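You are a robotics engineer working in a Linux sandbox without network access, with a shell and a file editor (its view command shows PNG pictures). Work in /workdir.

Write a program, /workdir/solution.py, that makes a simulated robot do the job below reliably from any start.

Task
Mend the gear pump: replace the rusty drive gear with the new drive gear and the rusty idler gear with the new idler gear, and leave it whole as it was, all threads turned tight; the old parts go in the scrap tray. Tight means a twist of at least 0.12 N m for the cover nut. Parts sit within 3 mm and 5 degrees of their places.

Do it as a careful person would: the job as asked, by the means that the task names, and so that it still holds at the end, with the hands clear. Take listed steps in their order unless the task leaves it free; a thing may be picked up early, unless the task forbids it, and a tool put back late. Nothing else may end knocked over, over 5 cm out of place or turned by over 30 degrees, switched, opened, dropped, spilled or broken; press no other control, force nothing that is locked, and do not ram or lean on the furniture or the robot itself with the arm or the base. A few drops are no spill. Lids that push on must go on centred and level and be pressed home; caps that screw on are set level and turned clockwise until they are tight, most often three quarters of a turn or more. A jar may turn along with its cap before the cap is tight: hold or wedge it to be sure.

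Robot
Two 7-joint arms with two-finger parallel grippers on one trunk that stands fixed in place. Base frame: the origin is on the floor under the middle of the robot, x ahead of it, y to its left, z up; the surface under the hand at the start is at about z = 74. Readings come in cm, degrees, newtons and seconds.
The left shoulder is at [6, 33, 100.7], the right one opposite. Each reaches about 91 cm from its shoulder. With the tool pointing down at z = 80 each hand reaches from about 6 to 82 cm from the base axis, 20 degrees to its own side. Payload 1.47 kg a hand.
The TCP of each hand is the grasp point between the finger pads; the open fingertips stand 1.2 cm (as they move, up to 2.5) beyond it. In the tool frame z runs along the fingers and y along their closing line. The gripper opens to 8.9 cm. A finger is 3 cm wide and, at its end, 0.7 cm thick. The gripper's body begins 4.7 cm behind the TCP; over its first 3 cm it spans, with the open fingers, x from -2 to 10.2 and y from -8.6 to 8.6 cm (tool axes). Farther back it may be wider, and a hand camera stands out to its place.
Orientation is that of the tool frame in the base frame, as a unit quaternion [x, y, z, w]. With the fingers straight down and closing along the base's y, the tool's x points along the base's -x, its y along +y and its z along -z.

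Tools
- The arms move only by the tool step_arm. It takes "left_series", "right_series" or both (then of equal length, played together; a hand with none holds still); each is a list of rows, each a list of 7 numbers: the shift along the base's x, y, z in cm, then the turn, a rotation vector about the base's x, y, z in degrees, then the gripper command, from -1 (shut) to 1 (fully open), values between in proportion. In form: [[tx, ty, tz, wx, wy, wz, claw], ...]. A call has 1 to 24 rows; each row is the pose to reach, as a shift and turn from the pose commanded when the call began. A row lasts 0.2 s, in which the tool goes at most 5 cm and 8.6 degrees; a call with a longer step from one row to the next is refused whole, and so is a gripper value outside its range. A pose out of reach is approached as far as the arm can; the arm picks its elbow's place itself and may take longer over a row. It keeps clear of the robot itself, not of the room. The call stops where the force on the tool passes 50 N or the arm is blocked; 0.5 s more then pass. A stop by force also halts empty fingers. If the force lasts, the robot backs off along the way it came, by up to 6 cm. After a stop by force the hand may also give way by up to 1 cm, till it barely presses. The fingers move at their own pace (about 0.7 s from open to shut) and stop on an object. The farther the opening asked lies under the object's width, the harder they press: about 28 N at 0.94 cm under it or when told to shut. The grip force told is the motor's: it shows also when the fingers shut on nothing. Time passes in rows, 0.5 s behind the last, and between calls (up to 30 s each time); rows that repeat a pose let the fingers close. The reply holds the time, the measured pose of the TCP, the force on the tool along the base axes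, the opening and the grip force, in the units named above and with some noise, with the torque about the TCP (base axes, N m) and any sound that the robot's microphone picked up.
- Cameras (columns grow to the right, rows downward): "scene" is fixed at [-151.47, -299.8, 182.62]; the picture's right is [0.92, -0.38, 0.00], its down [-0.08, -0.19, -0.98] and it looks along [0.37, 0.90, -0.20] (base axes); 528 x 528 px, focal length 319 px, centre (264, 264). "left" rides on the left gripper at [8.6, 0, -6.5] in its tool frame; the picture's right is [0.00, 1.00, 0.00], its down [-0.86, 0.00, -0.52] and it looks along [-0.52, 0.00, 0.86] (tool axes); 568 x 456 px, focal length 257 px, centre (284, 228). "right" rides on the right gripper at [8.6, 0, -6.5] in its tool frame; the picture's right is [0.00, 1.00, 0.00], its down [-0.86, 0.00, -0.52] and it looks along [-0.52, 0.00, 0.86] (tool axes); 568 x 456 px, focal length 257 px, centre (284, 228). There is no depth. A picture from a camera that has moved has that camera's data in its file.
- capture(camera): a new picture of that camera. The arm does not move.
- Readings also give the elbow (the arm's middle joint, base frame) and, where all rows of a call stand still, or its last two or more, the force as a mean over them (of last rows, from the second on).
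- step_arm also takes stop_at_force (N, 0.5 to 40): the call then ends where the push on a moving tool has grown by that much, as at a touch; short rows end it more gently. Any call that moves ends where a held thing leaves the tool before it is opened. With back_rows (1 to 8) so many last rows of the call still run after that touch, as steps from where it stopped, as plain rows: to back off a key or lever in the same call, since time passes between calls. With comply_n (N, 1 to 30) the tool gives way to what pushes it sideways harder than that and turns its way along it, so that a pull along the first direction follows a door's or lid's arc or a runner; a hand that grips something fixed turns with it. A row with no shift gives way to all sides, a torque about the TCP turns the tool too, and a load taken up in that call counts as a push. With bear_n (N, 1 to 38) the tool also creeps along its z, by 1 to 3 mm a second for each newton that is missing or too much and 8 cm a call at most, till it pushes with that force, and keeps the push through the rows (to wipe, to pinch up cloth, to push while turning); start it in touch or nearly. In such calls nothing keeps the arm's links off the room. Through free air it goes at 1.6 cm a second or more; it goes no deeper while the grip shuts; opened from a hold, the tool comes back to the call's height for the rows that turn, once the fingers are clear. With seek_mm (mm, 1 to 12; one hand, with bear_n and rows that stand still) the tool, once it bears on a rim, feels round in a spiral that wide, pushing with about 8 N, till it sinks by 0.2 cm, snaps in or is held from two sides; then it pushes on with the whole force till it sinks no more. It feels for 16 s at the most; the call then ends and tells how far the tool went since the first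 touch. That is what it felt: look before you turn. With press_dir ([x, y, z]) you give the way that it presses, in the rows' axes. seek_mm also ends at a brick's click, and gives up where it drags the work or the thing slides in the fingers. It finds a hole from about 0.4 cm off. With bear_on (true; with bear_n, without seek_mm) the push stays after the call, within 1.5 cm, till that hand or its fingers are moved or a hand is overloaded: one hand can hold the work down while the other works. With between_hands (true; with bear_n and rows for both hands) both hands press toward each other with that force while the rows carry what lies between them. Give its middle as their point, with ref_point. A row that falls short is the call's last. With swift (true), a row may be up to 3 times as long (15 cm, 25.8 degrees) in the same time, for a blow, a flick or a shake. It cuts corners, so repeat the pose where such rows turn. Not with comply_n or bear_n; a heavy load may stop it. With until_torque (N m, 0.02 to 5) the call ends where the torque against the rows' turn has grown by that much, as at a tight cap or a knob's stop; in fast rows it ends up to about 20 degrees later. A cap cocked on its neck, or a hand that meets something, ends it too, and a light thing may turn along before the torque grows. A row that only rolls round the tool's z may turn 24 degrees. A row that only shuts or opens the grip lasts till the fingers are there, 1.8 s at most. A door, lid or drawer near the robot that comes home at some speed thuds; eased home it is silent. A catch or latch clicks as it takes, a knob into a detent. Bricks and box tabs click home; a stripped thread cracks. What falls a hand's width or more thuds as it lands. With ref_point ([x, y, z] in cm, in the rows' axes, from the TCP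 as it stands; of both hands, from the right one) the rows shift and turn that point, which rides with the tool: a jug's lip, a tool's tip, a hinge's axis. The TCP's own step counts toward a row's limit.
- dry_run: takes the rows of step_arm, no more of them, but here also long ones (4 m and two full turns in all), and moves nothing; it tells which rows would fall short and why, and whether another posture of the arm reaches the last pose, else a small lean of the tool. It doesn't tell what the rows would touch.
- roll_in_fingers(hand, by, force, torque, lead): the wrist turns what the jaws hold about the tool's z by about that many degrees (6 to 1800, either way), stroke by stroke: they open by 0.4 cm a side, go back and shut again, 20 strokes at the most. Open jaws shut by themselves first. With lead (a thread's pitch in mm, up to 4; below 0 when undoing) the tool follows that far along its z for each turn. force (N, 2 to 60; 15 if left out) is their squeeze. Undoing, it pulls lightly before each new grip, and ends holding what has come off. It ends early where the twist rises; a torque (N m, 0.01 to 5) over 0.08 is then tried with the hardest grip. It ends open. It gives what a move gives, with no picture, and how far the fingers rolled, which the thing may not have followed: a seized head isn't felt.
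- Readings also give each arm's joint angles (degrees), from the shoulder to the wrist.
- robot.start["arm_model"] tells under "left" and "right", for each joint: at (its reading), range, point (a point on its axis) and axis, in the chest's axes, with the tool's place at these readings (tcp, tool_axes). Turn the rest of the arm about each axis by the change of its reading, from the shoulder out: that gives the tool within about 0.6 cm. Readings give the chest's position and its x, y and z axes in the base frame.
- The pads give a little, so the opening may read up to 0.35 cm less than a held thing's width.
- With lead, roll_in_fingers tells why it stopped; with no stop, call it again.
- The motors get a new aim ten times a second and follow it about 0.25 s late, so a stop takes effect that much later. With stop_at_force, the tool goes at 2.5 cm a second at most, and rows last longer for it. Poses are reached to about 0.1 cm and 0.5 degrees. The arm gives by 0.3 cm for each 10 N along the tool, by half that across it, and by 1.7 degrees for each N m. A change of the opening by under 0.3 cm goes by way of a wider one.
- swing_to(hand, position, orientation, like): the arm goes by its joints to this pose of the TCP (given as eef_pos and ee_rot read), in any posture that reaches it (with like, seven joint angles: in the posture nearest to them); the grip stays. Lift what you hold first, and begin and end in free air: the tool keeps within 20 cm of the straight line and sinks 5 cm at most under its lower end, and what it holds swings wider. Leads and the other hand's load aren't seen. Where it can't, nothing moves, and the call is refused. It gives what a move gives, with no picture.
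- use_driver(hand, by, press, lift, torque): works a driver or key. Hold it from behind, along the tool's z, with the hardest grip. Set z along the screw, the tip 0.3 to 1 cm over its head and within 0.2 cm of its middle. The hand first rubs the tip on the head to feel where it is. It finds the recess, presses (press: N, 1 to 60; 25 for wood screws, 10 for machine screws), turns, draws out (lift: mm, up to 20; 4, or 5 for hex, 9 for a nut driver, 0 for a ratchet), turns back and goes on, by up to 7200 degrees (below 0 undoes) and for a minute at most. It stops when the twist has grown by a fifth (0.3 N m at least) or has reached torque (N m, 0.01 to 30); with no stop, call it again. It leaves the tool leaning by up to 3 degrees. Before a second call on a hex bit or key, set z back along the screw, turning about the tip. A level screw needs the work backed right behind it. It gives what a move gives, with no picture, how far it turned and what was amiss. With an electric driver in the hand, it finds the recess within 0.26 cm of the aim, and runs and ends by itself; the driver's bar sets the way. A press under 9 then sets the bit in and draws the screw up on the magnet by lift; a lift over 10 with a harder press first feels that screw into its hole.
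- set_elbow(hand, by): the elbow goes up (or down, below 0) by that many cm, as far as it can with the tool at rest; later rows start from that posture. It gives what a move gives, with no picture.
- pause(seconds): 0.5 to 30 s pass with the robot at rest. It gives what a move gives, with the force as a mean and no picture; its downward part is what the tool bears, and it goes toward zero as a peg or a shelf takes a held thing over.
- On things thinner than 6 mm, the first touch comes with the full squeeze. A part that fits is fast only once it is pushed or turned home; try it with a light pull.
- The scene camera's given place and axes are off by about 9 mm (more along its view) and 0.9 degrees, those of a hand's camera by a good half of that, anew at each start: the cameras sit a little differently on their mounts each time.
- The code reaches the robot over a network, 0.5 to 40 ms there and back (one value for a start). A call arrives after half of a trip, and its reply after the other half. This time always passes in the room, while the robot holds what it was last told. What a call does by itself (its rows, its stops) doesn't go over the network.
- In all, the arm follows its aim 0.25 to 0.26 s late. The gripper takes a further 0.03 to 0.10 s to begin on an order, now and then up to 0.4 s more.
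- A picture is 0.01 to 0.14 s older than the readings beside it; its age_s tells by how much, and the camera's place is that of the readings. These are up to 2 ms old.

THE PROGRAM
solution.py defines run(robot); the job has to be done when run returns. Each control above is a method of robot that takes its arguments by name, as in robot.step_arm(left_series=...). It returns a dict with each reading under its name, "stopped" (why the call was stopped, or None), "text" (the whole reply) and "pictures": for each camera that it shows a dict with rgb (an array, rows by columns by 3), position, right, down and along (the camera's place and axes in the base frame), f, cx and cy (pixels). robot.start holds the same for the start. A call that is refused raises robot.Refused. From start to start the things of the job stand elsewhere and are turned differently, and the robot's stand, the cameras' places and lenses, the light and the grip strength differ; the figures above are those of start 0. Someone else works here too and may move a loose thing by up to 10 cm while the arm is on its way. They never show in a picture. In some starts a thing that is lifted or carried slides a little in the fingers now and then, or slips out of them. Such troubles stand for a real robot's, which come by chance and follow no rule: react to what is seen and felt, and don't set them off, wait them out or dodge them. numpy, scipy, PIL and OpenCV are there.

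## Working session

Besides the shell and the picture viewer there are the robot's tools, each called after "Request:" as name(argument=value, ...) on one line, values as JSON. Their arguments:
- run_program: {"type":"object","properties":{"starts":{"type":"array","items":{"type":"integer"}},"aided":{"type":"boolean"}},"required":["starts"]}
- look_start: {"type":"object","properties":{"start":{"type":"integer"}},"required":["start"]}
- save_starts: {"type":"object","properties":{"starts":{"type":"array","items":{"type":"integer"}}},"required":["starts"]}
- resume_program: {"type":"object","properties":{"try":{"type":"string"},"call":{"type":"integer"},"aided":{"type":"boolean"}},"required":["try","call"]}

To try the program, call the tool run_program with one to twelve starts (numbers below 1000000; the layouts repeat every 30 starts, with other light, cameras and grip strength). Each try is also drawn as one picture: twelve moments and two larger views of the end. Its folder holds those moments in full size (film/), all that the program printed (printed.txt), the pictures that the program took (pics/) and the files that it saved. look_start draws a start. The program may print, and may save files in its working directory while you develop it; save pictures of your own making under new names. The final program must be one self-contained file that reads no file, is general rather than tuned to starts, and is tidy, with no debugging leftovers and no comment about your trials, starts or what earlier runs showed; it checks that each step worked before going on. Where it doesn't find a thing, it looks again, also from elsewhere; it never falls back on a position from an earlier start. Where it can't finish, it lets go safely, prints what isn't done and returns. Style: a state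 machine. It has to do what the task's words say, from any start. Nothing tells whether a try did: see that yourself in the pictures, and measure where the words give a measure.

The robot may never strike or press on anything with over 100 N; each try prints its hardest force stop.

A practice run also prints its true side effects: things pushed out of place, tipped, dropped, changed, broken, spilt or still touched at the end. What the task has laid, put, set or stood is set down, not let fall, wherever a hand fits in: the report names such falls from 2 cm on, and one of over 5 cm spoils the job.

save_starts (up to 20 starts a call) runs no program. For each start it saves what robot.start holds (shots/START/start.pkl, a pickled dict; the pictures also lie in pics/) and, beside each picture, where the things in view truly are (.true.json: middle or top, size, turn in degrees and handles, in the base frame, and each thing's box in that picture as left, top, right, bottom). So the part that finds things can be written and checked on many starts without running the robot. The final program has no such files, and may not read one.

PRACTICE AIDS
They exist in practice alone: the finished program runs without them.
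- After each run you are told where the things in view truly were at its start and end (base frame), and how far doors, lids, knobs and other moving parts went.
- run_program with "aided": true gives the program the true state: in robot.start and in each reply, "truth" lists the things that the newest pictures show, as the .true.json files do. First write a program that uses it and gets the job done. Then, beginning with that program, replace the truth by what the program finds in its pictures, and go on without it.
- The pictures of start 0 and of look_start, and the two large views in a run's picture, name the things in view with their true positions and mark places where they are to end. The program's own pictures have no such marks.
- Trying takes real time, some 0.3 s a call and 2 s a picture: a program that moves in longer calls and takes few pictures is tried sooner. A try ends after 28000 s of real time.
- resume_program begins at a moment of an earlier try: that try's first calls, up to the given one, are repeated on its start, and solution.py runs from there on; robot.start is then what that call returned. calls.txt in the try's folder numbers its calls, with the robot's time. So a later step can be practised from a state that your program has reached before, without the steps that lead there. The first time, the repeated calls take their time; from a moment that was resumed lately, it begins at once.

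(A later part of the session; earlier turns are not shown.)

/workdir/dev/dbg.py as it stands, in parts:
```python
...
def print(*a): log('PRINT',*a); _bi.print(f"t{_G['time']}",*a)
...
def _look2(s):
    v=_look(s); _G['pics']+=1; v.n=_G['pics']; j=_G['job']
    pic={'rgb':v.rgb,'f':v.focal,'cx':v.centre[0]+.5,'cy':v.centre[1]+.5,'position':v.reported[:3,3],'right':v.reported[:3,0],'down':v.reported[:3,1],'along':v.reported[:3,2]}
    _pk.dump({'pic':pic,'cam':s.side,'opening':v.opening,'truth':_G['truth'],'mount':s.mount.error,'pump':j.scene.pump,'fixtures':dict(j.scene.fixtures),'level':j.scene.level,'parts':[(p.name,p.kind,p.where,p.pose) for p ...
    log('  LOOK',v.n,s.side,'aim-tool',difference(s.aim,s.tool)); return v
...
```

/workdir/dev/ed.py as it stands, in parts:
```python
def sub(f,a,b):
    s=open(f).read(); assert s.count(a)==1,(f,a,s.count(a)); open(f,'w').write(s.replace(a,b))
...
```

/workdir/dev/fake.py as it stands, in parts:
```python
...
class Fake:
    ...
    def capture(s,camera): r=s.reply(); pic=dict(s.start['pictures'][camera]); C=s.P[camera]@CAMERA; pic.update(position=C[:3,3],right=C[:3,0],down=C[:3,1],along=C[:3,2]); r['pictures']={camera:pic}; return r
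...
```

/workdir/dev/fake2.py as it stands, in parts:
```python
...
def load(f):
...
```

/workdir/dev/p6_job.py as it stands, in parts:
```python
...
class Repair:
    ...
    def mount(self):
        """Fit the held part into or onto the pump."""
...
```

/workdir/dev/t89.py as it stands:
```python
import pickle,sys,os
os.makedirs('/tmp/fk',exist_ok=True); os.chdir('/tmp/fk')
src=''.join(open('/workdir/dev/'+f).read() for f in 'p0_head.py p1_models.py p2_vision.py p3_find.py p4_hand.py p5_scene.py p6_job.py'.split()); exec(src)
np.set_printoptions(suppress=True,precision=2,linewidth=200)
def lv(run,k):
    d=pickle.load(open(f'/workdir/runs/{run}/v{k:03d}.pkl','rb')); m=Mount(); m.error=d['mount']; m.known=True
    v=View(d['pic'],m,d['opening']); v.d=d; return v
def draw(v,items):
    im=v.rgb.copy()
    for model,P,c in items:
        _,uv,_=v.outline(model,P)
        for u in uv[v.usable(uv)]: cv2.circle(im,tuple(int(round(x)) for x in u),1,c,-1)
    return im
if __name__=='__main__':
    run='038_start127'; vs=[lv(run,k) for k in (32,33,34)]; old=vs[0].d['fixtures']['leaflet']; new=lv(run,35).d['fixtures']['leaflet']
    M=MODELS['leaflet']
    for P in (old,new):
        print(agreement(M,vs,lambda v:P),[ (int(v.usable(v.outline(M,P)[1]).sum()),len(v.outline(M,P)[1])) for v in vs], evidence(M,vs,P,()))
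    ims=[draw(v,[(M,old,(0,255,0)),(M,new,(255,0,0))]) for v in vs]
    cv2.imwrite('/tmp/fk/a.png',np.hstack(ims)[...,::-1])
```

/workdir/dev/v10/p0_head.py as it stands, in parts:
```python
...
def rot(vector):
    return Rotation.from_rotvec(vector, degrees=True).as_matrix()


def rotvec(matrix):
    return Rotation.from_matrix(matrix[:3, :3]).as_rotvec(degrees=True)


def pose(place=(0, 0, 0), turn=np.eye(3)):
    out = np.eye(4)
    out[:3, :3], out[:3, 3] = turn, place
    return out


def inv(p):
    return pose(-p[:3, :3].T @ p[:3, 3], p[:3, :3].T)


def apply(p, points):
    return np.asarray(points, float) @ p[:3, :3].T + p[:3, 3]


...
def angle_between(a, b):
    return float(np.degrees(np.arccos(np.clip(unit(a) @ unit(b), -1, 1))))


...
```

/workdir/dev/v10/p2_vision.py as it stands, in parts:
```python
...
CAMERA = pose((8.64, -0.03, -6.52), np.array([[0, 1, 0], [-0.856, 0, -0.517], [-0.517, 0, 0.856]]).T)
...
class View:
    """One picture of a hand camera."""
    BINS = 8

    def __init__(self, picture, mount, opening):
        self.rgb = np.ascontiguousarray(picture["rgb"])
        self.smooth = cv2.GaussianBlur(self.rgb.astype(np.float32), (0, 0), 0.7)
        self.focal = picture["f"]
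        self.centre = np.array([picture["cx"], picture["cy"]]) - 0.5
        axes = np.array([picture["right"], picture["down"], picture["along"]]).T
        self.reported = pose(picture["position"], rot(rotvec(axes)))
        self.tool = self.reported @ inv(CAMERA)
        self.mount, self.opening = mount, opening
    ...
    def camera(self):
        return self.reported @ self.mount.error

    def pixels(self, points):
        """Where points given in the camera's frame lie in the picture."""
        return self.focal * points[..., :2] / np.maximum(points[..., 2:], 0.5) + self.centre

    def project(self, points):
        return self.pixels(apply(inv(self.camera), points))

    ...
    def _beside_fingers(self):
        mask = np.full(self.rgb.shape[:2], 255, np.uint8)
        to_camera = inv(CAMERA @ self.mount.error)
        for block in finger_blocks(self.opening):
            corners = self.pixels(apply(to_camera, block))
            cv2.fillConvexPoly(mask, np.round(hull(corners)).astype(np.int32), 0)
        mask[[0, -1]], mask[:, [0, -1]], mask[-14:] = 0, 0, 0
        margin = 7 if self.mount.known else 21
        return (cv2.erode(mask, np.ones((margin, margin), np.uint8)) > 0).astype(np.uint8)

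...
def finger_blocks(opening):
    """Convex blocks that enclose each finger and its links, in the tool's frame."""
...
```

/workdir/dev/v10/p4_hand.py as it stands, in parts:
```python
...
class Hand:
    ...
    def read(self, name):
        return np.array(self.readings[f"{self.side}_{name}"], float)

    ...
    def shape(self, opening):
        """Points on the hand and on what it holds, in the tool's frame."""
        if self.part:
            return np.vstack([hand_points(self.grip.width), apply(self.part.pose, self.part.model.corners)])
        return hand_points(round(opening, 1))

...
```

Request:
run_program(starts=[145,14,18], aided=true)

```text
start 145: the program ran to its end; ended at 58 s after 49 calls; force stops 0; side effects: none; picture: runs/042_start145/film.png
truly, at the start (base frame, cm): new drive gear middle [50.6, -25.3, 78.7], turned 6.0 degrees; new idler gear middle [62.0, 5.9, 77.4], turned 10.0 degrees; wear plate middle [51.0, 3.5, 80.9], turned -90.0 degrees; pump cover middle [51.0, 3.5, 82.4], turned -90.0 degrees; cover nut middle [51.0, 9.3, 83.7], turned -90.0 degrees; cover nut middle [51.0, -2.3, 83.7], turned -90.0 degrees; rusty drive gear middle [51.0, 5.3, 80.3], turned -90.0 degrees; scrap top [40.0, -22.5, 74.4], turned -90.0 degrees; scrap tray middle [40.0, -22.5, 75.7], turned -90.0 degrees
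truly, at the end (base frame, cm): new drive gear middle [50.6, -25.3, 78.7], turned 6.0 degrees; new idler gear middle [62.0, 5.9, 77.4], turned 10.0 degrees; wear plate middle [51.0, 3.5, 80.9], turned -90.0 degrees; pump cover middle [51.0, 3.5, 82.4], turned -90.0 degrees; cover nut middle [51.0, 9.3, 83.7], turned -90.0 degrees; cover nut middle [51.0, -2.3, 83.7], turned -90.0 degrees; rusty drive gear middle [51.0, 5.3, 80.3], turned -90.0 degrees; scrap top [40.0, -22.5, 74.4], turned -90.0 degrees; scrap tray middle [40.0, -22.5, 75.7], turned -90.0 degrees
start left [ 0.02 -0.31  0.01  0.02  0.06 -0.05]
start right [ 0.07 -0.09  0.04 -0.    0.05 -0.02]
left [ 0.05 -0.32  0.03  0.01  0.11 -0.05] ['stopped', 'text', 'taken', 'truth', 'pictures']
left [ 0.01 -0.27  0.02 -0.06  0.1   0.06] ['stopped', 'text', 'taken', 'truth', 'pictures']
left [ 0.   -0.35  0.   -0.02 -0.05 -0.04] ['stopped', 'text', 'taken', 'truth', 'pictures']
left [ 0.02 -0.27  0.02 -0.01  0.01  0.02] ['stopped', 'text', 'taken', 'truth', 'pictures']
left [ 0.06 -0.29 -0.01  0.09 -0.04  0.02] ['stopped', 'text', 'taken', 'truth', 'pictures']
right [ 0.08 -0.1   0.01 -0.02  0.01 -0.03] ['stopped', 'text', 'taken', 'truth', 'pictures']
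right [ 0.01 -0.02  0.08 -0.06 -0.04 -0.05] ['stopped', 'text', 'taken', 'truth', 'pictures']
right [0.08 0.04 0.1  0.04 0.03 0.02] ['stopped', 'text', 'taken', 'truth', 'pictures']
right [-0.03 -0.01  0.04  0.03 -0.06 -0.07] ['stopped', 'text', 'taken', 'truth', 'pictures']
right [ 0.12 -0.    0.05  0.09  0.   -0.02] ['stopped', 'text', 'taken', 'truth', 'pictures']

start 14: the program ran to its end; ended at 60 s after 50 calls; force stops 0; side effects: none; picture: runs/042_start14/film.png
truly, at the start (base frame, cm): new drive gear middle [66.0, -17.3, 78.7], turned 58.0 degrees; new idler gear middle [39.3, 10.3, 77.4], turned 69.0 degrees; wear plate middle [51.0, 8.5, 80.9], turned -90.0 degrees; pump cover middle [51.0, 8.5, 82.4], turned -90.0 degrees; cover nut middle [51.0, 14.3, 83.7], turned -90.0 degrees; cover nut middle [51.0, 2.7, 83.7], turned -90.0 degrees; rusty drive gear middle [51.0, 10.3, 80.3], turned -90.0 degrees; scrap top [40.0, -17.5, 74.4], turned -90.0 degrees; scrap tray middle [40.0, -17.5, 75.7], turned -90.0 degrees
truly, at the end (base frame, cm): new idler gear middle [39.3, 10.3, 77.4], turned 69.0 degrees; wear plate middle [51.0, 8.5, 80.9], turned -90.0 degrees; pump cover middle [51.0, 8.5, 82.4], turned -90.0 degrees; cover nut middle [51.0, 14.3, 83.7], turned -90.0 degrees; cover nut middle [51.0, 2.7, 83.7], turned -90.0 degrees; rusty drive gear middle [51.0, 10.3, 80.3], turned -90.0 degrees; scrap top [40.0, -17.5, 74.4], turned -90.0 degrees; scrap tray middle [40.0, -17.5, 75.7], turned -90.0 degrees
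start left [ 0.06 -0.01  0.01  0.04 -0.02  0.05]
start right [ 0.13 -0.02  0.05  0.03  0.01 -0.04]
left [0.06 0.03 0.02 0.02 0.02 0.02] ['stopped', 'text', 'taken', 'truth', 'pictures']
left [ 0.    0.    0.01 -0.11 -0.03  0.05] ['stopped', 'text', 'taken', 'truth', 'pictures']
left [ 0.01 -0.04 -0.   -0.02  0.07 -0.07] ['stopped', 'text', 'taken', 'truth', 'pictures']
left [ 0.01  0.04 -0.   -0.01  0.08  0.05] ['stopped', 'text', 'taken', 'truth', 'pictures']
left [ 0.07  0.02 -0.02  0.05  0.04 -0.01] ['stopped', 'text', 'taken', 'truth', 'pictures']
right [ 0.12 -0.03  0.04  0.08 -0.01 -0.01] ['stopped', 'text', 'taken', 'truth', 'pictures']
right [-0.01 -0.05  0.05 -0.02 -0.04  0.04] ['stopped', 'text', 'taken', 'truth', 'pictures']
right [ 0.01  0.06  0.11 -0.05 -0.    0.  ] ['stopped', 'text', 'taken', 'truth', 'pictures']
right [-0.03 -0.08  0.03  0.   -0.08 -0.01] ['stopped', 'text', 'taken', 'truth', 'pictures']
right [ 0.11  0.04  0.08  0.03 -0.   -0.03] ['stopped', 'text', 'taken', 'truth', 'pictures']

start 18: the program ran to its end; ended at 60 s after 48 calls; force stops 0; side effects: none; picture: runs/042_start18/film.png
truly, at the start (base frame, cm): new drive gear middle [52.3, -18.9, 78.7], turned 111.0 degrees; new idler gear middle [67.1, -16.1, 76.1], turned 92.0 degrees; wear plate middle [51.0, 8.5, 80.9], turned -90.0 degrees; pump cover middle [51.0, 8.5, 82.4], turned -90.0 degrees; cover nut middle [51.0, 14.3, 83.7], turned -90.0 degrees; cover nut middle [51.0, 2.7, 83.7], turned -90.0 degrees; rusty drive gear middle [51.0, 10.3, 80.3], turned -90.0 degrees; scrap top [40.0, -17.5, 74.4], turned -90.0 degrees; scrap tray middle [40.0, -17.5, 75.7], turned -90.0 degrees; leaflet middle [72.5, 14.9, 87.3], turned -94.0 degrees
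truly, at the end (base frame, cm): new drive gear middle [52.3, -18.9, 78.7], turned 111.0 degrees; new idler gear middle [67.1, -16.1, 76.1], turned 92.0 degrees; wear plate middle [51.0, 8.5, 80.9], turned -90.0 degrees; pump cover middle [51.0, 8.5, 82.4], turned -90.0 degrees; cover nut middle [51.0, 14.3, 83.7], turned -90.0 degrees; cover nut middle [51.0, 2.7, 83.7], turned -90.0 degrees; rusty drive gear middle [51.0, 10.3, 80.3], turned -90.0 degrees; scrap top [40.0, -17.5, 74.4], turned -90.0 degrees; scrap tray middle [40.0, -17.5, 75.7], turned -90.0 degrees
start left [ 0.03 -0.02 -0.   -0.02  0.02 -0.2 ]
start right [-0.02 -0.06  0.01  0.    0.   -0.2 ]
left [ 0.06 -0.02  0.01  0.04 -0.03 -0.12] ['stopped', 'text', 'taken', 'truth', 'pictures']
left [ 0.02  0.02  0.04  0.09  0.19 -0.04] ['stopped', 'text', 'taken', 'truth', 'pictures']
left [ 0.01  0.01 -0.   -0.02  0.09 -0.14] ['stopped', 'text', 'taken', 'truth', 'pictures']
left [0.05 0.01 0.04 0.06 0.17 0.02] ['stopped', 'text', 'taken', 'truth', 'pictures']
left [ 0.02 -0.02 -0.   -0.08 -0.03 -0.14] ['stopped', 'text', 'taken', 'truth', 'pictures']
right [-0.03 -0.05  0.04 -0.07 -0.05 -0.2 ] ['stopped', 'text', 'taken', 'truth', 'pictures']
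right [ 0.03  0.05  0.11 -0.05  0.12 -0.05] ['stopped', 'text', 'taken', 'truth', 'pictures']
right [ 0.11 -0.04  0.05  0.04  0.1  -0.11] ['stopped', 'text', 'taken', 'truth', 'pictures']
right [-0.01  0.02  0.09 -0.08  0.2  -0.09] ['stopped', 'text', 'taken', 'truth', 'pictures']
right [ 0.05 -0.09 -0.    0.   -0.06 -0.17] ['stopped', 'text', 'taken', 'truth', 'pictures']
```

Request:
save_starts(starts=[5001,5002,5003,5004,5005,5006,5007,5008,5009,5010,5011,5012,5013,5014,5015,5016,5017,5018,5019,5020])

```text
shots/5001: start.pkl, pics/000_scene.true.json, pics/000_right.true.json, pics/000_left.true.json
shots/5002: start.pkl, pics/000_scene.true.json, pics/000_right.true.json, pics/000_left.true.json
shots/5003: start.pkl, pics/000_scene.true.json, pics/000_right.true.json, pics/000_left.true.json
shots/5004: start.pkl, pics/000_scene.true.json, pics/000_right.true.json, pics/000_left.true.json
shots/5005: start.pkl, pics/000_scene.true.json, pics/000_right.true.json, pics/000_left.true.json
shots/5006: start.pkl, pics/000_scene.true.json, pics/000_right.true.json, pics/000_left.true.json
shots/5007: start.pkl, pics/000_scene.true.json, pics/000_right.true.json, pics/000_left.true.json
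shots/5008: start.pkl, pics/000_scene.true.json, pics/000_right.true.json, pics/000_left.true.json
shots/5009: start.pkl, pics/000_scene.true.json, pics/000_right.true.json, pics/000_left.true.json
shots/5010: start.pkl, pics/000_scene.true.json, pics/000_right.true.json, pics/000_left.true.json
shots/5011: start.pkl, pics/000_scene.true.json, pics/000_right.true.json, pics/000_left.true.json
shots/5012: start.pkl, pics/000_scene.true.json, pics/000_right.true.json, pics/000_left.true.json
shots/5013: start.pkl, pics/000_scene.true.json, pics/000_right.true.json, pics/000_left.true.json
shots/5014: start.pkl, pics/000_scene.true.json, pics/000_right.true.json, pics/000_left.true.json
shots/5015: start.pkl, pics/000_scene.true.json, pics/000_right.true.json, pics/000_left.true.json
shots/5016: start.pkl, pics/000_scene.true.json, pics/000_right.true.json, pics/000_left.true.json
shots/5017: start.pkl, pics/000_scene.true.json, pics/000_right.true.json, pics/000_left.true.json
shots/5018: start.pkl, pics/000_scene.true.json, pics/000_right.true.json, pics/000_left.true.json
shots/5019: start.pkl, pics/000_scene.true.json, pics/000_right.true.json, pics/000_left.true.json
shots/5020: start.pkl, pics/000_scene.true.json, pics/000_right.true.json, pics/000_left.true.json
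```

Request:
save_starts(starts=[70021,70022,70023,70024,70025,70026,70027,70028,70029,70030,912331,912332,912333,912334,912335,912336,912337,912338,912339,912340])

```text
shots/70021: start.pkl, pics/000_scene.true.json, pics/000_right.true.json, pics/000_left.true.json
shots/70022: start.pkl, pics/000_scene.true.json, pics/000_right.true.json, pics/000_left.true.json
shots/70023: start.pkl, pics/000_scene.true.json, pics/000_right.true.json, pics/000_left.true.json
shots/70024: start.pkl, pics/000_scene.true.json, pics/000_right.true.json, pics/000_left.true.json
shots/70025: start.pkl, pics/000_scene.true.json, pics/000_right.true.json, pics/000_left.true.json
shots/70026: start.pkl, pics/000_scene.true.json, pics/000_right.true.json, pics/000_left.true.json
shots/70027: start.pkl, pics/000_scene.true.json, pics/000_right.true.json, pics/000_left.true.json
shots/70028: start.pkl, pics/000_scene.true.json, pics/000_right.true.json, pics/000_left.true.json
shots/70029: start.pkl, pics/000_scene.true.json, pics/000_right.true.json, pics/000_left.true.json
shots/70030: start.pkl, pics/000_scene.true.json, pics/000_right.true.json, pics/000_left.true.json
shots/912331: start.pkl, pics/000_scene.true.json, pics/000_right.true.json, pics/000_left.true.json
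shots/912332: start.pkl, pics/000_scene.true.json, pics/000_right.true.json, pics/000_left.true.json
shots/912333: start.pkl, pics/000_scene.true.json, pics/000_right.true.json, pics/000_left.true.json
shots/912334: start.pkl, pics/000_scene.true.json, pics/000_right.true.json, pics/000_left.true.json
shots/912335: start.pkl, pics/000_scene.true.json, pics/000_right.true.json, pics/000_left.true.json
shots/912336: start.pkl, pics/000_scene.true.json, pics/000_right.true.json, pics/000_left.true.json
shots/912337: start.pkl, pics/000_scene.true.json, pics/000_right.true.json, pics/000_left.true.json
shots/912338: start.pkl, pics/000_scene.true.json, pics/000_right.true.json, pics/000_left.true.json
shots/912339: start.pkl, pics/000_scene.true.json, pics/000_right.true.json, pics/000_left.true.json
shots/912340: start.pkl, pics/000_scene.true.json, pics/000_right.true.json, pics/000_left.true.json
```

```bash
cd /workdir/dev; cat > t95.py <<'E'
exec(open('/workdir/dev/t89.py').read().split("if __name__")[0])
import glob
CAM = pose((8.64, -0.03, -6.52), np.array([[0, 1, 0], [-0.856, 0, -0.517], [-0.517, 0, 0.856]]).T)
for f in sorted(glob.glob('/workdir/shots/*/start.pkl')):
    if int(f.split('/')[-2])<30: continue
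    s=pickle.load(open(f,'rb')); out=[]
    for side in ('left','right'):
        p=s['pictures'][side]; T=pose(s[side+'_eef_pos'],Rotation.from_quat(s[side+'_ee_rot']).as_matrix())
        C=pose(p['position'],np.array([p['right'],p['down'],p['along']]).T)
        E=inv(CAM)@inv(T)@C; out.append((E[:3,3],round(float(np.linalg.norm(rotvec(E))),2),round(p['f'],1),p['rgb'].shape[:2]))
    print(f.split('/')[-2],*out[0],*out[1],s['chest position'],s['chest axes'][0])
E
python3 t95.py; grep -n CAMERA p*.py dbg.py fake2.py t84.py; grep -n "View(" p*.py dbg.py fake2.py t84.py
```

```text
145 [ 0.02 -0.31  0.01] 0.08 256.6 (456, 568) [ 0.07 -0.09  0.04] 0.06 256.6 (456, 568) [-0.01, -0.02, 100.72] [1.0, 0.0004, 0.0]
5001 [0.   0.02 0.04] 0.1 256.6 (456, 568) [-0.03  0.    0.07] 0.07 256.6 (456, 568) [0.0, 0.01, 100.68] [1.0, 0.0, 0.0]
5002 [-0.01  0.    0.04] 0.1 256.6 (456, 568) [-0.01 -0.01  0.05] 0.04 256.6 (456, 568) [-0.0, 0.01, 100.71] [1.0, 0.0004, 0.0]
5003 [ 0.03 -0.03 -0.03] 0.19 256.6 (456, 568) [-0.03 -0.09  0.05] 0.17 256.6 (456, 568) [-0.0, 0.0, 100.7] [1.0, 0.0004, 0.0]
5004 [ 0.03 -0.01 -0.02] 0.08 256.6 (456, 568) [ 0.06 -0.1  -0.03] 0.09 256.6 (456, 568) [0.01, -0.02, 100.7] [1.0, 0.0, 0.0]
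5005 [ 0.04 -0.02 -0.03] 0.17 256.6 (456, 568) [ 0.   -0.07 -0.  ] 0.1 256.6 (456, 568) [0.01, -0.01, 100.71] [1.0, 0.0004, 0.0]
5006 [0.   0.01 0.02] 0.03 256.6 (456, 568) [0.01 0.05 0.1 ] 0.03 256.6 (456, 568) [0.0, 0.02, 100.69] [1.0, 0.0, 0.0]
5007 [0.01 0.03 0.02] 0.05 256.6 (456, 568) [0.08 0.04 0.07] 0.07 256.6 (456, 568) [0.0, 0.0, 100.7] [1.0, 0.0, 0.0]
5008 [ 0.01 -0.01  0.  ] 0.06 256.6 (456, 568) [-0.04  0.02  0.06] 0.12 256.6 (456, 568) [-0.01, -0.01, 100.7] [1.0, 0.0004, 0.0]
5009 [ 0.01 -0.15  0.01] 0.1 256.6 (456, 568) [-0.04  0.01  0.08] 0.11 256.6 (456, 568) [0.02, -0.0, 100.7] [1.0, 0.0004, 0.0]
5010 [ 0.04 -0.02  0.03] 0.03 256.6 (456, 568) [-0.02 -0.1   0.01] 0.04 256.6 (456, 568) [0.02, -0.02, 100.71] [1.0, 0.0, 0.0]
5011 [ 0.02 -0.03 -0.01] 0.04 256.6 (456, 568) [-0.06 -0.03  0.07] 0.05 256.6 (456, 568) [0.01, -0.0, 100.71] [1.0, 0.0, 0.0]
5012 [ 0.05 -0.01 -0.02] 0.22 256.6 (456, 568) [ 0.02 -0.09  0.  ] 0.23 256.6 (456, 568) [0.0, 0.01, 100.7] [1.0, 0.0004, 0.0]
5013 [0.06 0.01 0.01] 0.05 256.6 (456, 568) [ 0.11 -0.07  0.04] 0.05 256.6 (456, 568) [-0.01, 0.0, 100.71] [1.0, 0.0, 0.0]
5014 [ 0.05 -0.04  0.03] 0.1 256.6 (456, 568) [ 0.01 -0.09  0.02] 0.06 256.6 (456, 568) [0.02, 0.01, 100.7] [1.0, 0.0, 0.0]
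5015 [0.01 0.03 0.02] 0.14 256.6 (456, 568) [0.   0.06 0.08] 0.12 256.6 (456, 568) [-0.0, -0.0, 100.71] [1.0, 0.0, 0.0]
5016 [ 0.01 -0.08 -0.01] 0.14 256.6 (456, 568) [0.01 0.06 0.13] 0.1 256.6 (456, 568) [-0.0, -0.01, 100.7] [1.0, 0.0, 0.0]
5017 [0.06 0.04 0.  ] 0.15 256.6 (456, 568) [ 0.13 -0.06  0.04] 0.12 256.6 (456, 568) [0.01, -0.01, 100.7] [1.0, 0.0004, 0.0]
5018 [-0.01  0.01  0.01] 0.1 256.6 (456, 568) [-0.02  0.07  0.1 ] 0.1 256.6 (456, 568) [-0.01, 0.01, 100.69] [1.0, 0.0004, 0.0]
5019 [0.04 0.06 0.02] 0.04 256.6 (456, 568) [0.05 0.07 0.09] 0.07 256.6 (456, 568) [-0.01, -0.0, 100.7] [1.0, 0.0004, 0.0]
5020 [ 0.   -0.03 -0.02] 0.14 256.6 (456, 568) [-0.04 -0.04  0.07] 0.16 256.6 (456, 568) [0.02, 0.0, 100.71] [1.0, 0.0004, 0.0]
70021 [0.04 0.02 0.01] 0.04 256.6 (456, 568) [ 0.09 -0.05  0.03] 0.04 256.6 (456, 568) [0.01, 0.01, 100.7] [1.0, 0.0004, 0.0]
70022 [-0.01  0.01  0.01] 0.08 256.6 (456, 568) [-0.04  0.06  0.08] 0.05 256.6 (456, 568) [0.01, -0.01, 100.7] [1.0, 0.0004, 0.0]
70023 [0.07 0.04 0.02] 0.06 256.6 (456, 568) [0.1  0.03 0.07] 0.06 256.6 (456, 568) [0.01, -0.01, 100.69] [1.0, 0.0, 0.0]
70024 [ 0.05 -0.03 -0.01] 0.15 256.6 (456, 568) [ 0.07 -0.1   0.02] 0.13 256.6 (456, 568) [-0.01, 0.01, 100.71] [1.0, 0.0, 0.0]
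70025 [ 0.03 -0.02 -0.02] 0.14 256.6 (456, 568) [-0.04  0.01  0.05] 0.04 256.6 (456, 568) [0.0, -0.01, 100.7] [1.0, 0.0004, 0.0]
70026 [0.03 0.02 0.03] 0.09 256.6 (456, 568) [0.04 0.03 0.1 ] 0.09 256.6 (456, 568) [-0.0, -0.01, 100.67] [1.0, 0.0004, 0.0]
70027 [ 0.04 -0.01  0.02] 0.06 256.6 (456, 568) [ 0.05 -0.07 -0.02] 0.06 256.6 (456, 568) [-0.0, 0.01, 100.69] [1.0, 0.0004, 0.0]
70028 [ 0.04  0.01 -0.  ] 0.06 256.6 (456, 568) [ 0.1  -0.05  0.04] 0.06 256.6 (456, 568) [-0.01, 0.01, 100.69] [1.0, 0.0004, 0.0]
70029 [ 0.03  0.05 -0.01] 0.04 256.6 (456, 568) [0.03 0.05 0.1 ] 0.05 256.6 (456, 568) [0.02, -0.0, 100.71] [1.0, 0.0, 0.0]
70030 [0.07 0.02 0.03] 0.09 256.6 (456, 568) [ 0.1  -0.01  0.06] 0.11 256.6 (456, 568) [-0.0, 0.0, 100.7] [1.0, 0.0, 0.0]
912331 [ 0.06 -0.01  0.01] 0.1 256.6 (456, 568) [ 0.02 -0.07  0.03] 0.08 256.6 (456, 568) [0.0, -0.01, 100.7] [1.0, 0.0, 0.0]
912332 [0.05 0.   0.04] 0.09 256.6 (456, 568) [ 0.08 -0.08  0.01] 0.09 256.6 (456, 568) [0.01, -0.01, 100.69] [1.0, 0.0, 0.0]
912333 [ 0.04  0.05 -0.02] 0.13 256.6 (456, 568) [ 0.11 -0.03  0.05] 0.11 256.6 (456, 568) [-0.01, -0.0, 100.7] [1.0, 0.0004, 0.0]
912334 [ 0.02 -0.03  0.04] 0.07 256.6 (456, 568) [-0.02 -0.07  0.03] 0.07 256.6 (456, 568) [-0.0, 0.0, 100.72] [1.0, 0.0, 0.0]
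912335 [0.03 0.05 0.01] 0.05 256.6 (456, 568) [0.12 0.01 0.09] 0.02 256.6 (456, 568) [0.0, -0.02, 100.71] [1.0, 0.0, 0.0]
912336 [ 0.02 -0.   -0.01] 0.09 256.6 (456, 568) [-0.05 -0.03  0.05] 0.02 256.6 (456, 568) [-0.02, 0.0, 100.7] [1.0, 0.0004, 0.0]
912337 [ 0.05 -0.01 -0.01] 0.07 256.6 (456, 568) [ 0.01 -0.08 -0.  ] 0.06 256.6 (456, 568) [-0.0, -0.02, 100.71] [1.0, 0.0004, 0.0]
912338 [ 0.   -0.05  0.03] 0.06 256.6 (456, 568) [0.   0.05 0.07] 0.07 256.6 (456, 568) [0.01, 0.02, 100.69] [1.0, 0.0, 0.0]
912339 [ 0.03 -0.01 -0.02] 0.09 256.6 (456, 568) [ 0.05 -0.09  0.01] 0.07 256.6 (456, 568) [0.01, -0.01, 100.69] [1.0, 0.0, 0.0]
912340 [ 0.03 -0.01  0.03] 0.08 256.6 (456, 568) [ 0.04 -0.13  0.02] 0.06 256.6 (456, 568) [0.02, 0.01, 100.72] [1.0, 0.0004, 0.0]
p2_vision.py:4:CAMERA = pose((8.64, -0.03, -6.52), np.array([[0, 1, 0], [-0.856, 0, -0.517], [-0.517, 0, 0.856]]).T)
p2_vision.py:5:CAMERA[:3, :3] = rot(rotvec(CAMERA))
p2_vision.py:41:        self.tool = self.reported @ inv(CAMERA)
p2_vision.py:72:        to_camera = inv(CAMERA @ self.mount.error)
p6_job.py:120:            apart = [min([40] + [angle_between((t @ CAMERA)[:3, 3] - target, side) for side in sides]) for t in tools]
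p4_hand.py:114:        self.view = View(self.robot.capture(camera=self.side)["pictures"][self.side], self.mount, self.opening)
p6_job.py:17:        self.views = [View(readings["pictures"][hand.side], hand.mount, hand.opening) for hand in self.hands]
fake2.py:68:            v=pickle.load(open(f'{run}/v{k:03d}.pkl','rb')); vs.append(View(v['pic'],getattr(j,v['cam']).mount,v['opening']))
```

```bash
cd /workdir/dev; cat > /tmp/e.py <<'E'
exec(open('ed.py').read())
sub('p2_vision.py','''CAMERA = pose((8.64, -0.03, -6.52), np.array([[0, 1, 0], [-0.856, 0, -0.517], [-0.517, 0, 0.856]]).T)
CAMERA[:3, :3] = rot(rotvec(CAMERA))
''','''EYE = np.array([8.6, 0.0, -6.5])
''')
sub('p2_vision.py','''    """One picture of a hand camera."""
    BINS = 8

    def __init__(self, picture, mount, opening):''','''    """One picture of a hand camera, with the pose of the tool and the opening of the fingers at that time."""
    BINS = 8

    def __init__(self, picture, mount, tool, opening):''')
sub('p2_vision.py','''        self.tool = self.reported @ inv(CAMERA)
        self.mount, self.opening = mount, opening
''','''        self.mount, self.tool, self.opening = mount, tool, opening
''')
sub('p2_vision.py','''        to_camera = inv(CAMERA @ self.mount.error)
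        for block in finger_blocks(self.opening):
            corners = self.pixels(apply(to_camera, block))
''','''        for block in finger_blocks(self.opening):
            corners = self.project(apply(self.tool, block))
''')
sub('p6_job.py','angle_between((t @ CAMERA)[:3, 3] - target, side)','angle_between(apply(t, EYE) - target, side)')
sub('p4_hand.py','''        self.view = View(self.robot.capture(camera=self.side)["pictures"][self.side], self.mount, self.opening)
''','''        picture = self.robot.capture(camera=self.side)["pictures"][self.side]
        self.view = View(picture, self.mount, self.tool, self.opening)
''')
sub('p6_job.py','''[View(readings["pictures"][hand.side], hand.mount, hand.opening) for hand in self.hands]''','''[View(readings["pictures"][h.side], h.mount, h.tool, h.opening) for h in self.hands]''')
sub('dbg.py',"""'opening':v.opening,""","""'opening':v.opening,'tool':v.tool,""")
sub('t89.py',"v=View(d['pic'],m,d['opening'])","v=View(d['pic'],m,toolof(d),d['opening'])")
sub('t89.py',"def lv(run,k):","""CAMERA = pose((8.64, -0.03, -6.52), np.array([[0, 1, 0], [-0.856, 0, -0.517], [-0.517, 0, 0.856]]).T)
def toolof(d):
    p=d['pic']; return d['tool'] if 'tool' in d else pose(p['position'],np.array([p['right'],p['down'],p['along']]).T)@inv(CAMERA)
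def lv(run,k):""")
E
python3 /tmp/e.py; diff -r v10 . 2>/dev/null | grep -v "^Only"; grep -n "\.tool\b" p2_vision.py p3_find.py p6_job.py | grep -i "view"; sed -n 72,140p dbg.py | cut -c1-220; cat p1_models.py
```

```text
diff -r v10/p2_vision.py ./p2_vision.py
4,5c4
< CAMERA = pose((8.64, -0.03, -6.52), np.array([[0, 1, 0], [-0.856, 0, -0.517], [-0.517, 0, 0.856]]).T)
< CAMERA[:3, :3] = rot(rotvec(CAMERA))
---
> EYE = np.array([8.6, 0.0, -6.5])
31c30
<     """One picture of a hand camera."""
---
>     """One picture of a hand camera, with the pose of the tool and the opening of the fingers at that time."""
34c33
<     def __init__(self, picture, mount, opening):
---
>     def __init__(self, picture, mount, tool, opening):
41,42c40
<         self.tool = self.reported @ inv(CAMERA)
<         self.mount, self.opening = mount, opening
---
>         self.mount, self.tool, self.opening = mount, tool, opening
72d69
<         to_camera = inv(CAMERA @ self.mount.error)
74c71
<             corners = self.pixels(apply(to_camera, block))
---
>             corners = self.project(apply(self.tool, block))
diff -r v10/p4_hand.py ./p4_hand.py
114c114,115
<         self.view = View(self.robot.capture(camera=self.side)["pictures"][self.side], self.mount, self.opening)
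---
>         picture = self.robot.capture(camera=self.side)["pictures"][self.side]
>         self.view = View(picture, self.mount, self.tool, self.opening)
diff -r v10/p6_job.py ./p6_job.py
17c17
<         self.views = [View(readings["pictures"][hand.side], hand.mount, hand.opening) for hand in self.hands]
---
>         self.views = [View(readings["pictures"][h.side], h.mount, h.tool, h.opening) for h in self.hands]
120c120
<             apart = [min([40] + [angle_between((t @ CAMERA)[:3, 3] - target, side) for side in sides]) for t in tools]
---
>             apart = [min([40] + [angle_between(apply(t, EYE) - target, side) for side in sides]) for t in tools]
p2_vision.py:211:        return view.tool @ nudged(start, q) if held else nudged(start, q)
p6_job.py:17:        self.views = [View(readings["pictures"][h.side], h.mount, h.tool, h.opening) for h in self.hands]
p6_job.py:163:        pinch, closing = pose(apply(part.pose, hand.grip.pinch)), view.tool[:3, 1]
p6_job.py:165:        pitched = [view.tool @ pinch @ pose(turn=rot(Y * a)) @ inv(pinch) @ place for a in range(-28, 29, 7)
p6_job.py:169:        starts = [part.pose] + [inv(view.tool) @ p for p in rough[:5 if part.is_gear else 3]]
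    globals()[name]=g
_wrapf('calibrate',lambda r,views,p:f"{pv(r[0])} score {r[1]:.2f} mount {pv(views[0].mount.error)}")
_wrapf('find_fixture',lambda r,name,*a:f"{name} {pv(r[0])} {r[1]:.2f}")
_wrapf('strangers',lambda r,*a:[p[:2].tolist() for p in r])
_wrapf('find_gear',lambda r,*a:f"{r[0]} {r[1][:3,3]} axis {r[1][:3,2]} {r[2]:.2f} TRUE {_truth(_G['job'].part.name if _G['job'].jobs else 'new '+r[0]+' gear')}")
for _n in ('find_flat','find_nut','find_cocked'): _wrapf(_n,lambda r,*a:f"{pv(r[0])} {r[1]:.2f} TRUE {_truth(_G['job'].part.name)}")
_wrapf('colour_fits',lambda r,v,p,*a:f'{p.name} {r}')
_wrapf('find_pump',lambda r,*a:[(p[:2,3].round(1).tolist(),round(s,2)) for p,s in r])
def _dump(j,name):
    sc=j.scene; ix=lambda p: None if p is None else sc.parts.index(p)
    if j.jobs is None: return
    d={'state':name,'pump':sc.pump,'fixtures':sc.fixtures,'bare':np.minimum(sc.bare*10,255).astype(np.uint8),'parts':[{k:v for k,v in vars(p).items() if k!='model'} for p in sc.parts],'jobs':[(ix(p),g) for p,g in j.jobs]
       'hands':[{'error':h.mount.error,'aim':h.aim,'asked':h.asked,'part':ix(h.part),'grip':tuple(h.grip) if h.grip else None,'parked':h.parked,'deliveries':h.deliveries} for h in j.hands],'readings':{k:v for k,v in j.le
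    open(f"s{_G['calls']:04d}_{name}.b64",'w').write(_b64.b64encode(_zl.compress(_pk.dumps(d))).decode())
def _restore(robot,blob):
    d=_pk.loads(_zl.decompress(_b64.b64decode(blob))); j=Repair.__new__(Repair); j.robot=robot; j.scene=sc=Scene(); j.views=[]; j.setbacks=0; j.skipped=[]; j.dice=np.random.default_rng(0)
    rd=d['readings']; j.hands=j.left,j.right=[Hand(robot,s,rd) for s in('left','right')]
    sc.set_pump(d['pump']); sc.fixtures=d['fixtures']; sc.bare=np.pad(d['bare']/10,((0,0),(0,len(BENCH_Y)-d['bare'].shape[1]))); sc.inland=inland(sc.bare)
    for p,v in zip(sc.parts,d['parts']):
        vars(p).update({k:x for k,x in v.items() if k in('pose','where','seat','fumbles')})
        if p in sc.new and p.where=='bench': p.where='loose'
    j.jobs=[(sc.parts[i],g) for i,g in d['jobs']]; _G['pics']=d['pics']; _G['calls']=d['calls']
    for h,v in zip(j.hands,d['hands']):
        h.mount.error=v['error']; h.mount.known=True; h.aim=v['aim']; h.asked=v['asked']; h.parked=v['parked']; h.settled=False; h.deliveries=v.get('deliveries',1)
        h.part=None if v['part'] is None else sc.parts[v['part']]; h.grip=Grip(*v['grip']) if v['grip'] else None
    return j,d['state']
def _state(name):
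    f=getattr(Repair,name)
    def g(s):
        _G['state']=name
        if name!='choose':
            log('STATE',name,s.part.name if s.jobs else '','rss',_rs.getrusage(_rs.RUSAGE_SELF).ru_maxrss>>10); _dump(s,name)
            if _tm.time()-_T0>globals().get('LIMIT',4000): log('TIME LIMIT'); return None
            if globals().get('STOP') and STOP(s,name): return None
        try: return f(s)
        except Trouble: raise
        except Exception: log(_tb.format_exc()); raise
    g.__name__=name; setattr(Repair,name,g)
for _n in 'find_pump calibrate survey hunt choose pick_up drag set_aside scrap mount unscrew tighten hand_over let_go recover inspect finish give_up'.split():
    if hasattr(Repair,_n): _state(_n)
def run(robot):
    robot=_Proxy(robot)
    if globals().get('BLOB'):
        def far(b):
            r=_pk.loads(_zl.decompress(_b64.b64decode(b)))['readings']
            return sum(np.linalg.norm(np.subtract(r[s+'_eef_pos'],robot.start[s+'_eef_pos'])) for s in('left','right'))
        j,st=_restore(robot,min(BLOB.split(),key=far))
    else: j,st=Repair(robot),'find_pump'
    _G['job']=j
    if globals().get('SCRIPT'): return SCRIPT(j)
    j.run(getattr(j,st))

# -------------------------------------------------------------- part models

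def circle(radius, x=0.0, y=0.0, corners=36):
    a = np.linspace(0, 2 * np.pi, corners, endpoint=False)
    return np.c_[x + radius * np.cos(a), y + radius * np.sin(a)]


def rectangle(x0, x1, y0, y1):
    return np.array([[x0, y0], [x1, y0], [x1, y1], [x0, y1]], float)


def hull(*outlines):
    return cv2.convexHull(np.vstack(outlines).astype(np.float32))[:, 0].astype(float)


def outward(outline):
    side = np.roll(outline, -1, 0) - outline
    return unit(np.c_[side[:, 1], -side[:, 0]])


def resample(outline, spacing):
    """Evenly spaced points along a closed outline, with its direction at each."""
    loop = np.vstack([outline, outline[:1]])
    run = np.r_[0, np.cumsum(np.linalg.norm(np.diff(loop, axis=0), axis=1))]
    count = max(8, round(run[-1] / spacing))
    at = (np.arange(count) + 0.5) * run[-1] / count

    def along(s):
        return np.c_[np.interp(s % run[-1], run, loop[:, 0]), np.interp(s % run[-1], run, loop[:, 1])]

    chord = along(at + 0.07) - along(at - 0.07)
    straight = np.linalg.norm(chord, axis=1) > 0.125
    return along(at)[straight], unit(chord)[straight]


class Prism:
    """An outline with holes, drawn out along z. Height zero makes it a painted mark."""
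    CELL = 0.02

    def __init__(self, outline, z0, z1, holes=(), spacing=0.25, creased=False, rims=(0, 1)):
        self.outline, self.z0, self.z1, self.creased, self.spacing = outline, z0, z1, creased, spacing
        self.normals = outward(outline)
        self.envelope = cv2.approxPolyDP(hull(outline).astype(np.float32), 0.04, True)[:, 0].astype(float)
        self.facets = outward(self.envelope)
        rims = [(resample(o, spacing), z) for o in (outline, *holes) for z in {(z0, z1)[k] for k in rims}]
        self.points = np.vstack([np.c_[p, np.full(len(p), z)] for (p, _), z in rims])
        self.tangents = np.vstack([np.c_[t, np.zeros(len(t))] for (_, t), _ in rims])
        self.corner = outline.min(0) - 0.1
        size = np.ceil((outline.max(0) + 0.1 - self.corner) / self.CELL).astype(int)
        filled = np.zeros(size[::-1], np.uint8)
        for shape, value in [(outline, 1)] + [(h, 0) for h in holes]:
            cv2.fillPoly(filled, [np.round((shape - self.corner) / self.CELL).astype(np.int32)], value)
        self.solid = cv2.erode(filled, np.ones((5, 5), np.uint8)) > 0

    @property
    def corners(self):
        return np.array([(x, y, z) for x, y in self.envelope for z in (self.z0, self.z1)])

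    def distance(self, points):
        """About how far points lie outside the prism's envelope."""
        aside = (points[:, :2] @ self.facets.T - (self.facets * self.envelope).sum(1)).max(1)
        above = np.maximum(self.z0 - points[:, 2], points[:, 2] - self.z1)
        return np.hypot(aside.clip(0), above.clip(0)) + np.maximum(aside, above).clip(None, 0)

    def edges(self, eye):
        facing = np.einsum("ij,ij->i", self.normals, eye[:2] - self.outline) > 0
        upright = self.outline if self.creased else self.outline[facing != np.roll(facing, 1)]
        levels = np.arange(self.z0 + 0.15, self.z1 - 0.1, max(self.spacing, 0.25))
        sides = np.c_[np.repeat(upright, len(levels), 0), np.tile(levels, len(upright))]
        return np.vstack([self.points, sides]), np.vstack([self.tangents, np.tile(Z, (len(sides), 1))])

    def hides(self, points, eye):
        hidden = np.zeros(len(points), bool)
        if self.z1 - self.z0 < 0.08:
            return hidden
        ray = eye - points
        ray[np.abs(ray) < 1e-6] = 1e-6
        low = np.r_[self.corner, self.z0 + 0.03]
        high = np.r_[self.outline.max(0), self.z1 - 0.03]
        a, b = (low - points) / ray, (high - points) / ray
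        enter = np.minimum(a, b).max(1).clip(0, None)
        leave = np.maximum(a, b).min(1).clip(None, 1)
        k = np.flatnonzero(enter < leave)
        steps = enter[k, None] + (leave - enter)[k, None] * np.linspace(0.0, 1.0, 24)
        cells = ((points[k, None, :2] + steps[..., None] * ray[k, None, :2] - self.corner) / self.CELL + 0.5)
        cells = cells.astype(int).clip(0, np.array(self.solid.shape[::-1]) - 1)
        hidden[k] = self.solid[cells[..., 1], cells[..., 0]].any(1)
        return hidden


class Model:
    """A rigid part made of prisms. Screens hide edges but show none of their own.

    With elbow_room, edges of different prisms that look closer than so many pixels are left out.
    The hands keep clear of its solids, by an extra margin where its pose is only roughly known.
    """

    def __init__(self, prisms, screens=(), elbow_room=0.0, solids=(), margin=0.0):
        self.prisms, self.screens, self.elbow_room, self.margin = list(prisms), list(screens), elbow_room, margin
        self.solids = list(solids) or [p for p in self.prisms + self.screens if p.z1 > p.z0]
        self.corners = np.vstack([p.corners for p in self.solids])

    def gap(self, points, limit):
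        """How near the points come to the part, if that is less than the limit."""
        reach = limit + self.margin
        near = points[((points > self.corners.min(0) - reach) & (points < self.corners.max(0) + reach)).all(1)]
        return min([reach] + [p.distance(near).min() for p in self.solids if len(near)]) - self.margin

    def hides(self, points, eye):
        return np.any([p.hides(points, eye) for p in self.prisms + self.screens], axis=0)

    def edges(self, eye, focal):
        parts = [p.edges(eye) for p in self.prisms]
        points, tangents = map(np.vstack, zip(*parts))
        seen = ~self.hides(points, eye)
        if self.elbow_room:
            owner = np.concatenate([np.full(len(p), k) for k, (p, _) in enumerate(parts)])[seen]
            rays, runs = unit(points[seen] - eye), tangents[seen]
            gaps = focal * (rays[:, None] - rays[None])
            aside = np.abs(np.einsum("ijk,ik->ij", gaps, unit(np.cross(rays, runs))))
            near = (aside < self.elbow_room) & (np.linalg.norm(gaps, axis=2) < 2 * self.elbow_room)
            seen[seen] = ~(near & (owner[:, None] != owner[None])).any(1)
        return points[seen], tangents[seen]


STUD_Y, BORE_Y = 5.8, 1.8
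DECK_Z, STUD_Z = 6.5, 10.3
PLATE_H, COVER_H, NUT_H = 0.8, 1.6, 1.5
LID_Z = DECK_Z + PLATE_H + COVER_H
NUT_FLATS, PITCH = 1.7, 0.15
SHAFT_R, TEETH_R, TEETH_H, JOURNAL = 0.7, 2.05, 2.0, 2.9
FLANGE_W = 5.6
TRAY_H, TRAY_FLOOR = 3.45, 0.4


def flange(grown=0.0):
    """The outline that the pump's body, wear plate and cover share."""
    return hull(*(circle(r + grown, 0, s * y, 72)
                  for r, y in ((FLANGE_W / 2, BORE_Y), (1.3, STUD_Y)) for s in (1, -1)))


FLANGE = flange()
HEXAGON = circle(NUT_FLATS / np.sqrt(3), corners=6)
STUD_HOLES = [circle(0.63, 0, s * STUD_Y) for s in (1, -1)]
BORES = [circle(0.83, 0, s * BORE_Y) for s in (1, -1)]
TOOTH = [(1.42, 0.19), (1.62, 0.21), (1.80, 0.19), (1.94, 0.14), (TEETH_R, 0.08)]
TEETH = np.array([(rot(Z * 30 * k) @ [np.sqrt(r * r - w * w), w, 0])[:2] for k in range(12)
                  for r, w in [(r, -w) for r, w in TOOTH] + TOOTH[::-1]])


def gear_model(foot, top, ends=True):
    """The origin is the middle of the teeth; z runs to the end that is up in the pump."""
    shafts = [Prism(circle(SHAFT_R), z0, z1, spacing=0.2, rims=rims)
              for z0, z1, rims in ((0.1 - foot, -TEETH_H / 2, [1]), (TEETH_H / 2, top - 0.1, [0]))]
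    tips = [Prism(circle(SHAFT_R - 0.05), z, z, spacing=0.2) for z in (0.05 - foot, top - 0.05) if ends]
    return Model([Prism(TEETH, -TEETH_H / 2, TEETH_H / 2, spacing=0.2), *shafts, *tips])


def pump_model():
    """The closed pump. The origin is on the bench, and y runs from the idler to the drive gear."""
    marks = [circle(0.48, x, y) for x in (-4.1, 4.1) for y in (-7.59, 7.59)]
    marks += [circle(0.76, -4.01, 2.07), rectangle(-4.73, -3.48, 3.13, 6.6)]
    return Model([Prism(rectangle(-4.92, 4.92, -8.46, 8.46), 0, 0, spacing=0.5),
                  Prism(rectangle(-5, 5, -8.49, 8.49), 0.92, 0.92, spacing=0.7),
                  *(Prism(m, 1.02, 1.02, spacing=0.3) for m in marks),
                  Prism(FLANGE, 1.0, 1.0, spacing=0.5),
                  Prism(flange(-0.04), LID_Z - 0.09, LID_Z - 0.09, spacing=0.4),
                  Prism(circle(1.02, 0, BORE_Y), LID_Z + 0.5, LID_Z + 0.5)],
                 [Prism(rectangle(-4.92, 4.92, -8.46, 8.46), 0, 0.92), Prism(flange(-0.03), 1.0, LID_Z - 0.1),
                  Prism(rectangle(-4.2, 4.2, -1.1, 1.1), 4.3, 6.45),
                  Prism(circle(0.8, 0, BORE_Y), LID_Z, LID_Z + 2.3),
                  *(Prism(circle(1.1, 0, s * STUD_Y), LID_Z, LID_Z + NUT_H) for s in (1, -1))], elbow_room=3.0)


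def body_model():
    """The pump without its loose parts."""
    pockets = [circle(2.2, 0, s * BORE_Y) for s in (1, -1)]
    return Model([Prism(FLANGE, DECK_Z - TEETH_H, DECK_Z, pockets)],
                 [Prism(FLANGE, 1.0, DECK_Z - TEETH_H), Prism(rectangle(-5, 5, -8.5, 8.5), 0, 1.0),
                  Prism(rectangle(-4.2, 4.2, -1.1, 1.1), 4.3, 6.45),
                  *(Prism(circle(0.5, 0, s * STUD_Y), DECK_Z, STUD_Z) for s in (1, -1))])


def leaflet_model():
    """The leaflet's board, with x running up from the middle of its lower edge."""
    panels = [rectangle(x0, x1, y, y + 10.1) for x0, x1 in ((0.85, 14.0), (14.0, 27.3))
              for y in (-20.2, -10.1, 0.0, 10.1)]
    marks = panels[::2] + [rectangle(4.0, 9.3, -19.8, -10.7), rectangle(0.1, 29.7, -21, 21)]
    return Model([Prism(m, 0, 0, spacing=0.8) for m in marks],
                 solids=[Prism(marks[-1], -5, 0), Prism(rectangle(2.5, 20, -21, 21), -17.5, -5)], margin=0.8)


def tray_model():
    rim = hull(*(circle(1.0, x, y) for x in (-5.45, 5.45) for y in (-7.9, 7.9)))
    walls = [rectangle(x, x + 0.4, -9, 9) for x in (-6.5, 6.1)] + [rectangle(-6.5, 6.5, y, y + 0.4) for y in (-9, 8.6)]
    return Model([Prism(rim, TRAY_H, TRAY_H, spacing=0.5), Prism(rim, 0, 0, spacing=1.0)],
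                 [Prism(w, 0, TRAY_H - 0.05) for w in walls] + [Prism(rim, 0, TRAY_FLOOR)], margin=0.1)


GEAR_TOP = {"drive": 5.6, "idler": 2.9}
GEAR_FOOT = TEETH_H / 2 + JOURNAL
MODELS = {
    "pump": pump_model(),
    "body": body_model(),
    "drive": gear_model(GEAR_FOOT, GEAR_TOP["drive"]),
    "idler": gear_model(GEAR_FOOT, GEAR_TOP["idler"]),
    "gear": gear_model(GEAR_TOP["idler"], GEAR_TOP["idler"], ends=False),
    "tray": tray_model(),
    "rack": Model([Prism(rectangle(-2.8, 2.8, -11.35, 11.35), 0, 3.5,
                         [circle(0.8, 0, y) for y in (-8.25, -2.75, 2.75, 8.25)], spacing=0.6, creased=True)],
                  [Prism(rectangle(-1.2, 1.2, -13.7, 13.7), 0, 0.5)], margin=0.1),
    "leaflet": leaflet_model(),
    "nut": Model([Prism(0.976 * HEXAGON, 0.035, NUT_H - 0.035, [circle(0.53)], spacing=0.15, creased=True)],
                 solids=[Prism(HEXAGON, 0, NUT_H)]),
    "plate": Model([Prism(FLANGE, 0, PLATE_H, STUD_HOLES + BORES)]),
    "cover": Model([Prism(FLANGE, 0, COVER_H, STUD_HOLES),
                    Prism(circle(1.05, 0, BORE_Y), COVER_H + 0.5, COVER_H + 0.5, spacing=0.15),
                    Prism(circle(1.03, 0, -BORE_Y), COVER_H + 0.1, COVER_H + 0.1),
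                    *(Prism(bore, 0, 0, spacing=0.15) for bore in BORES)]),
}
```

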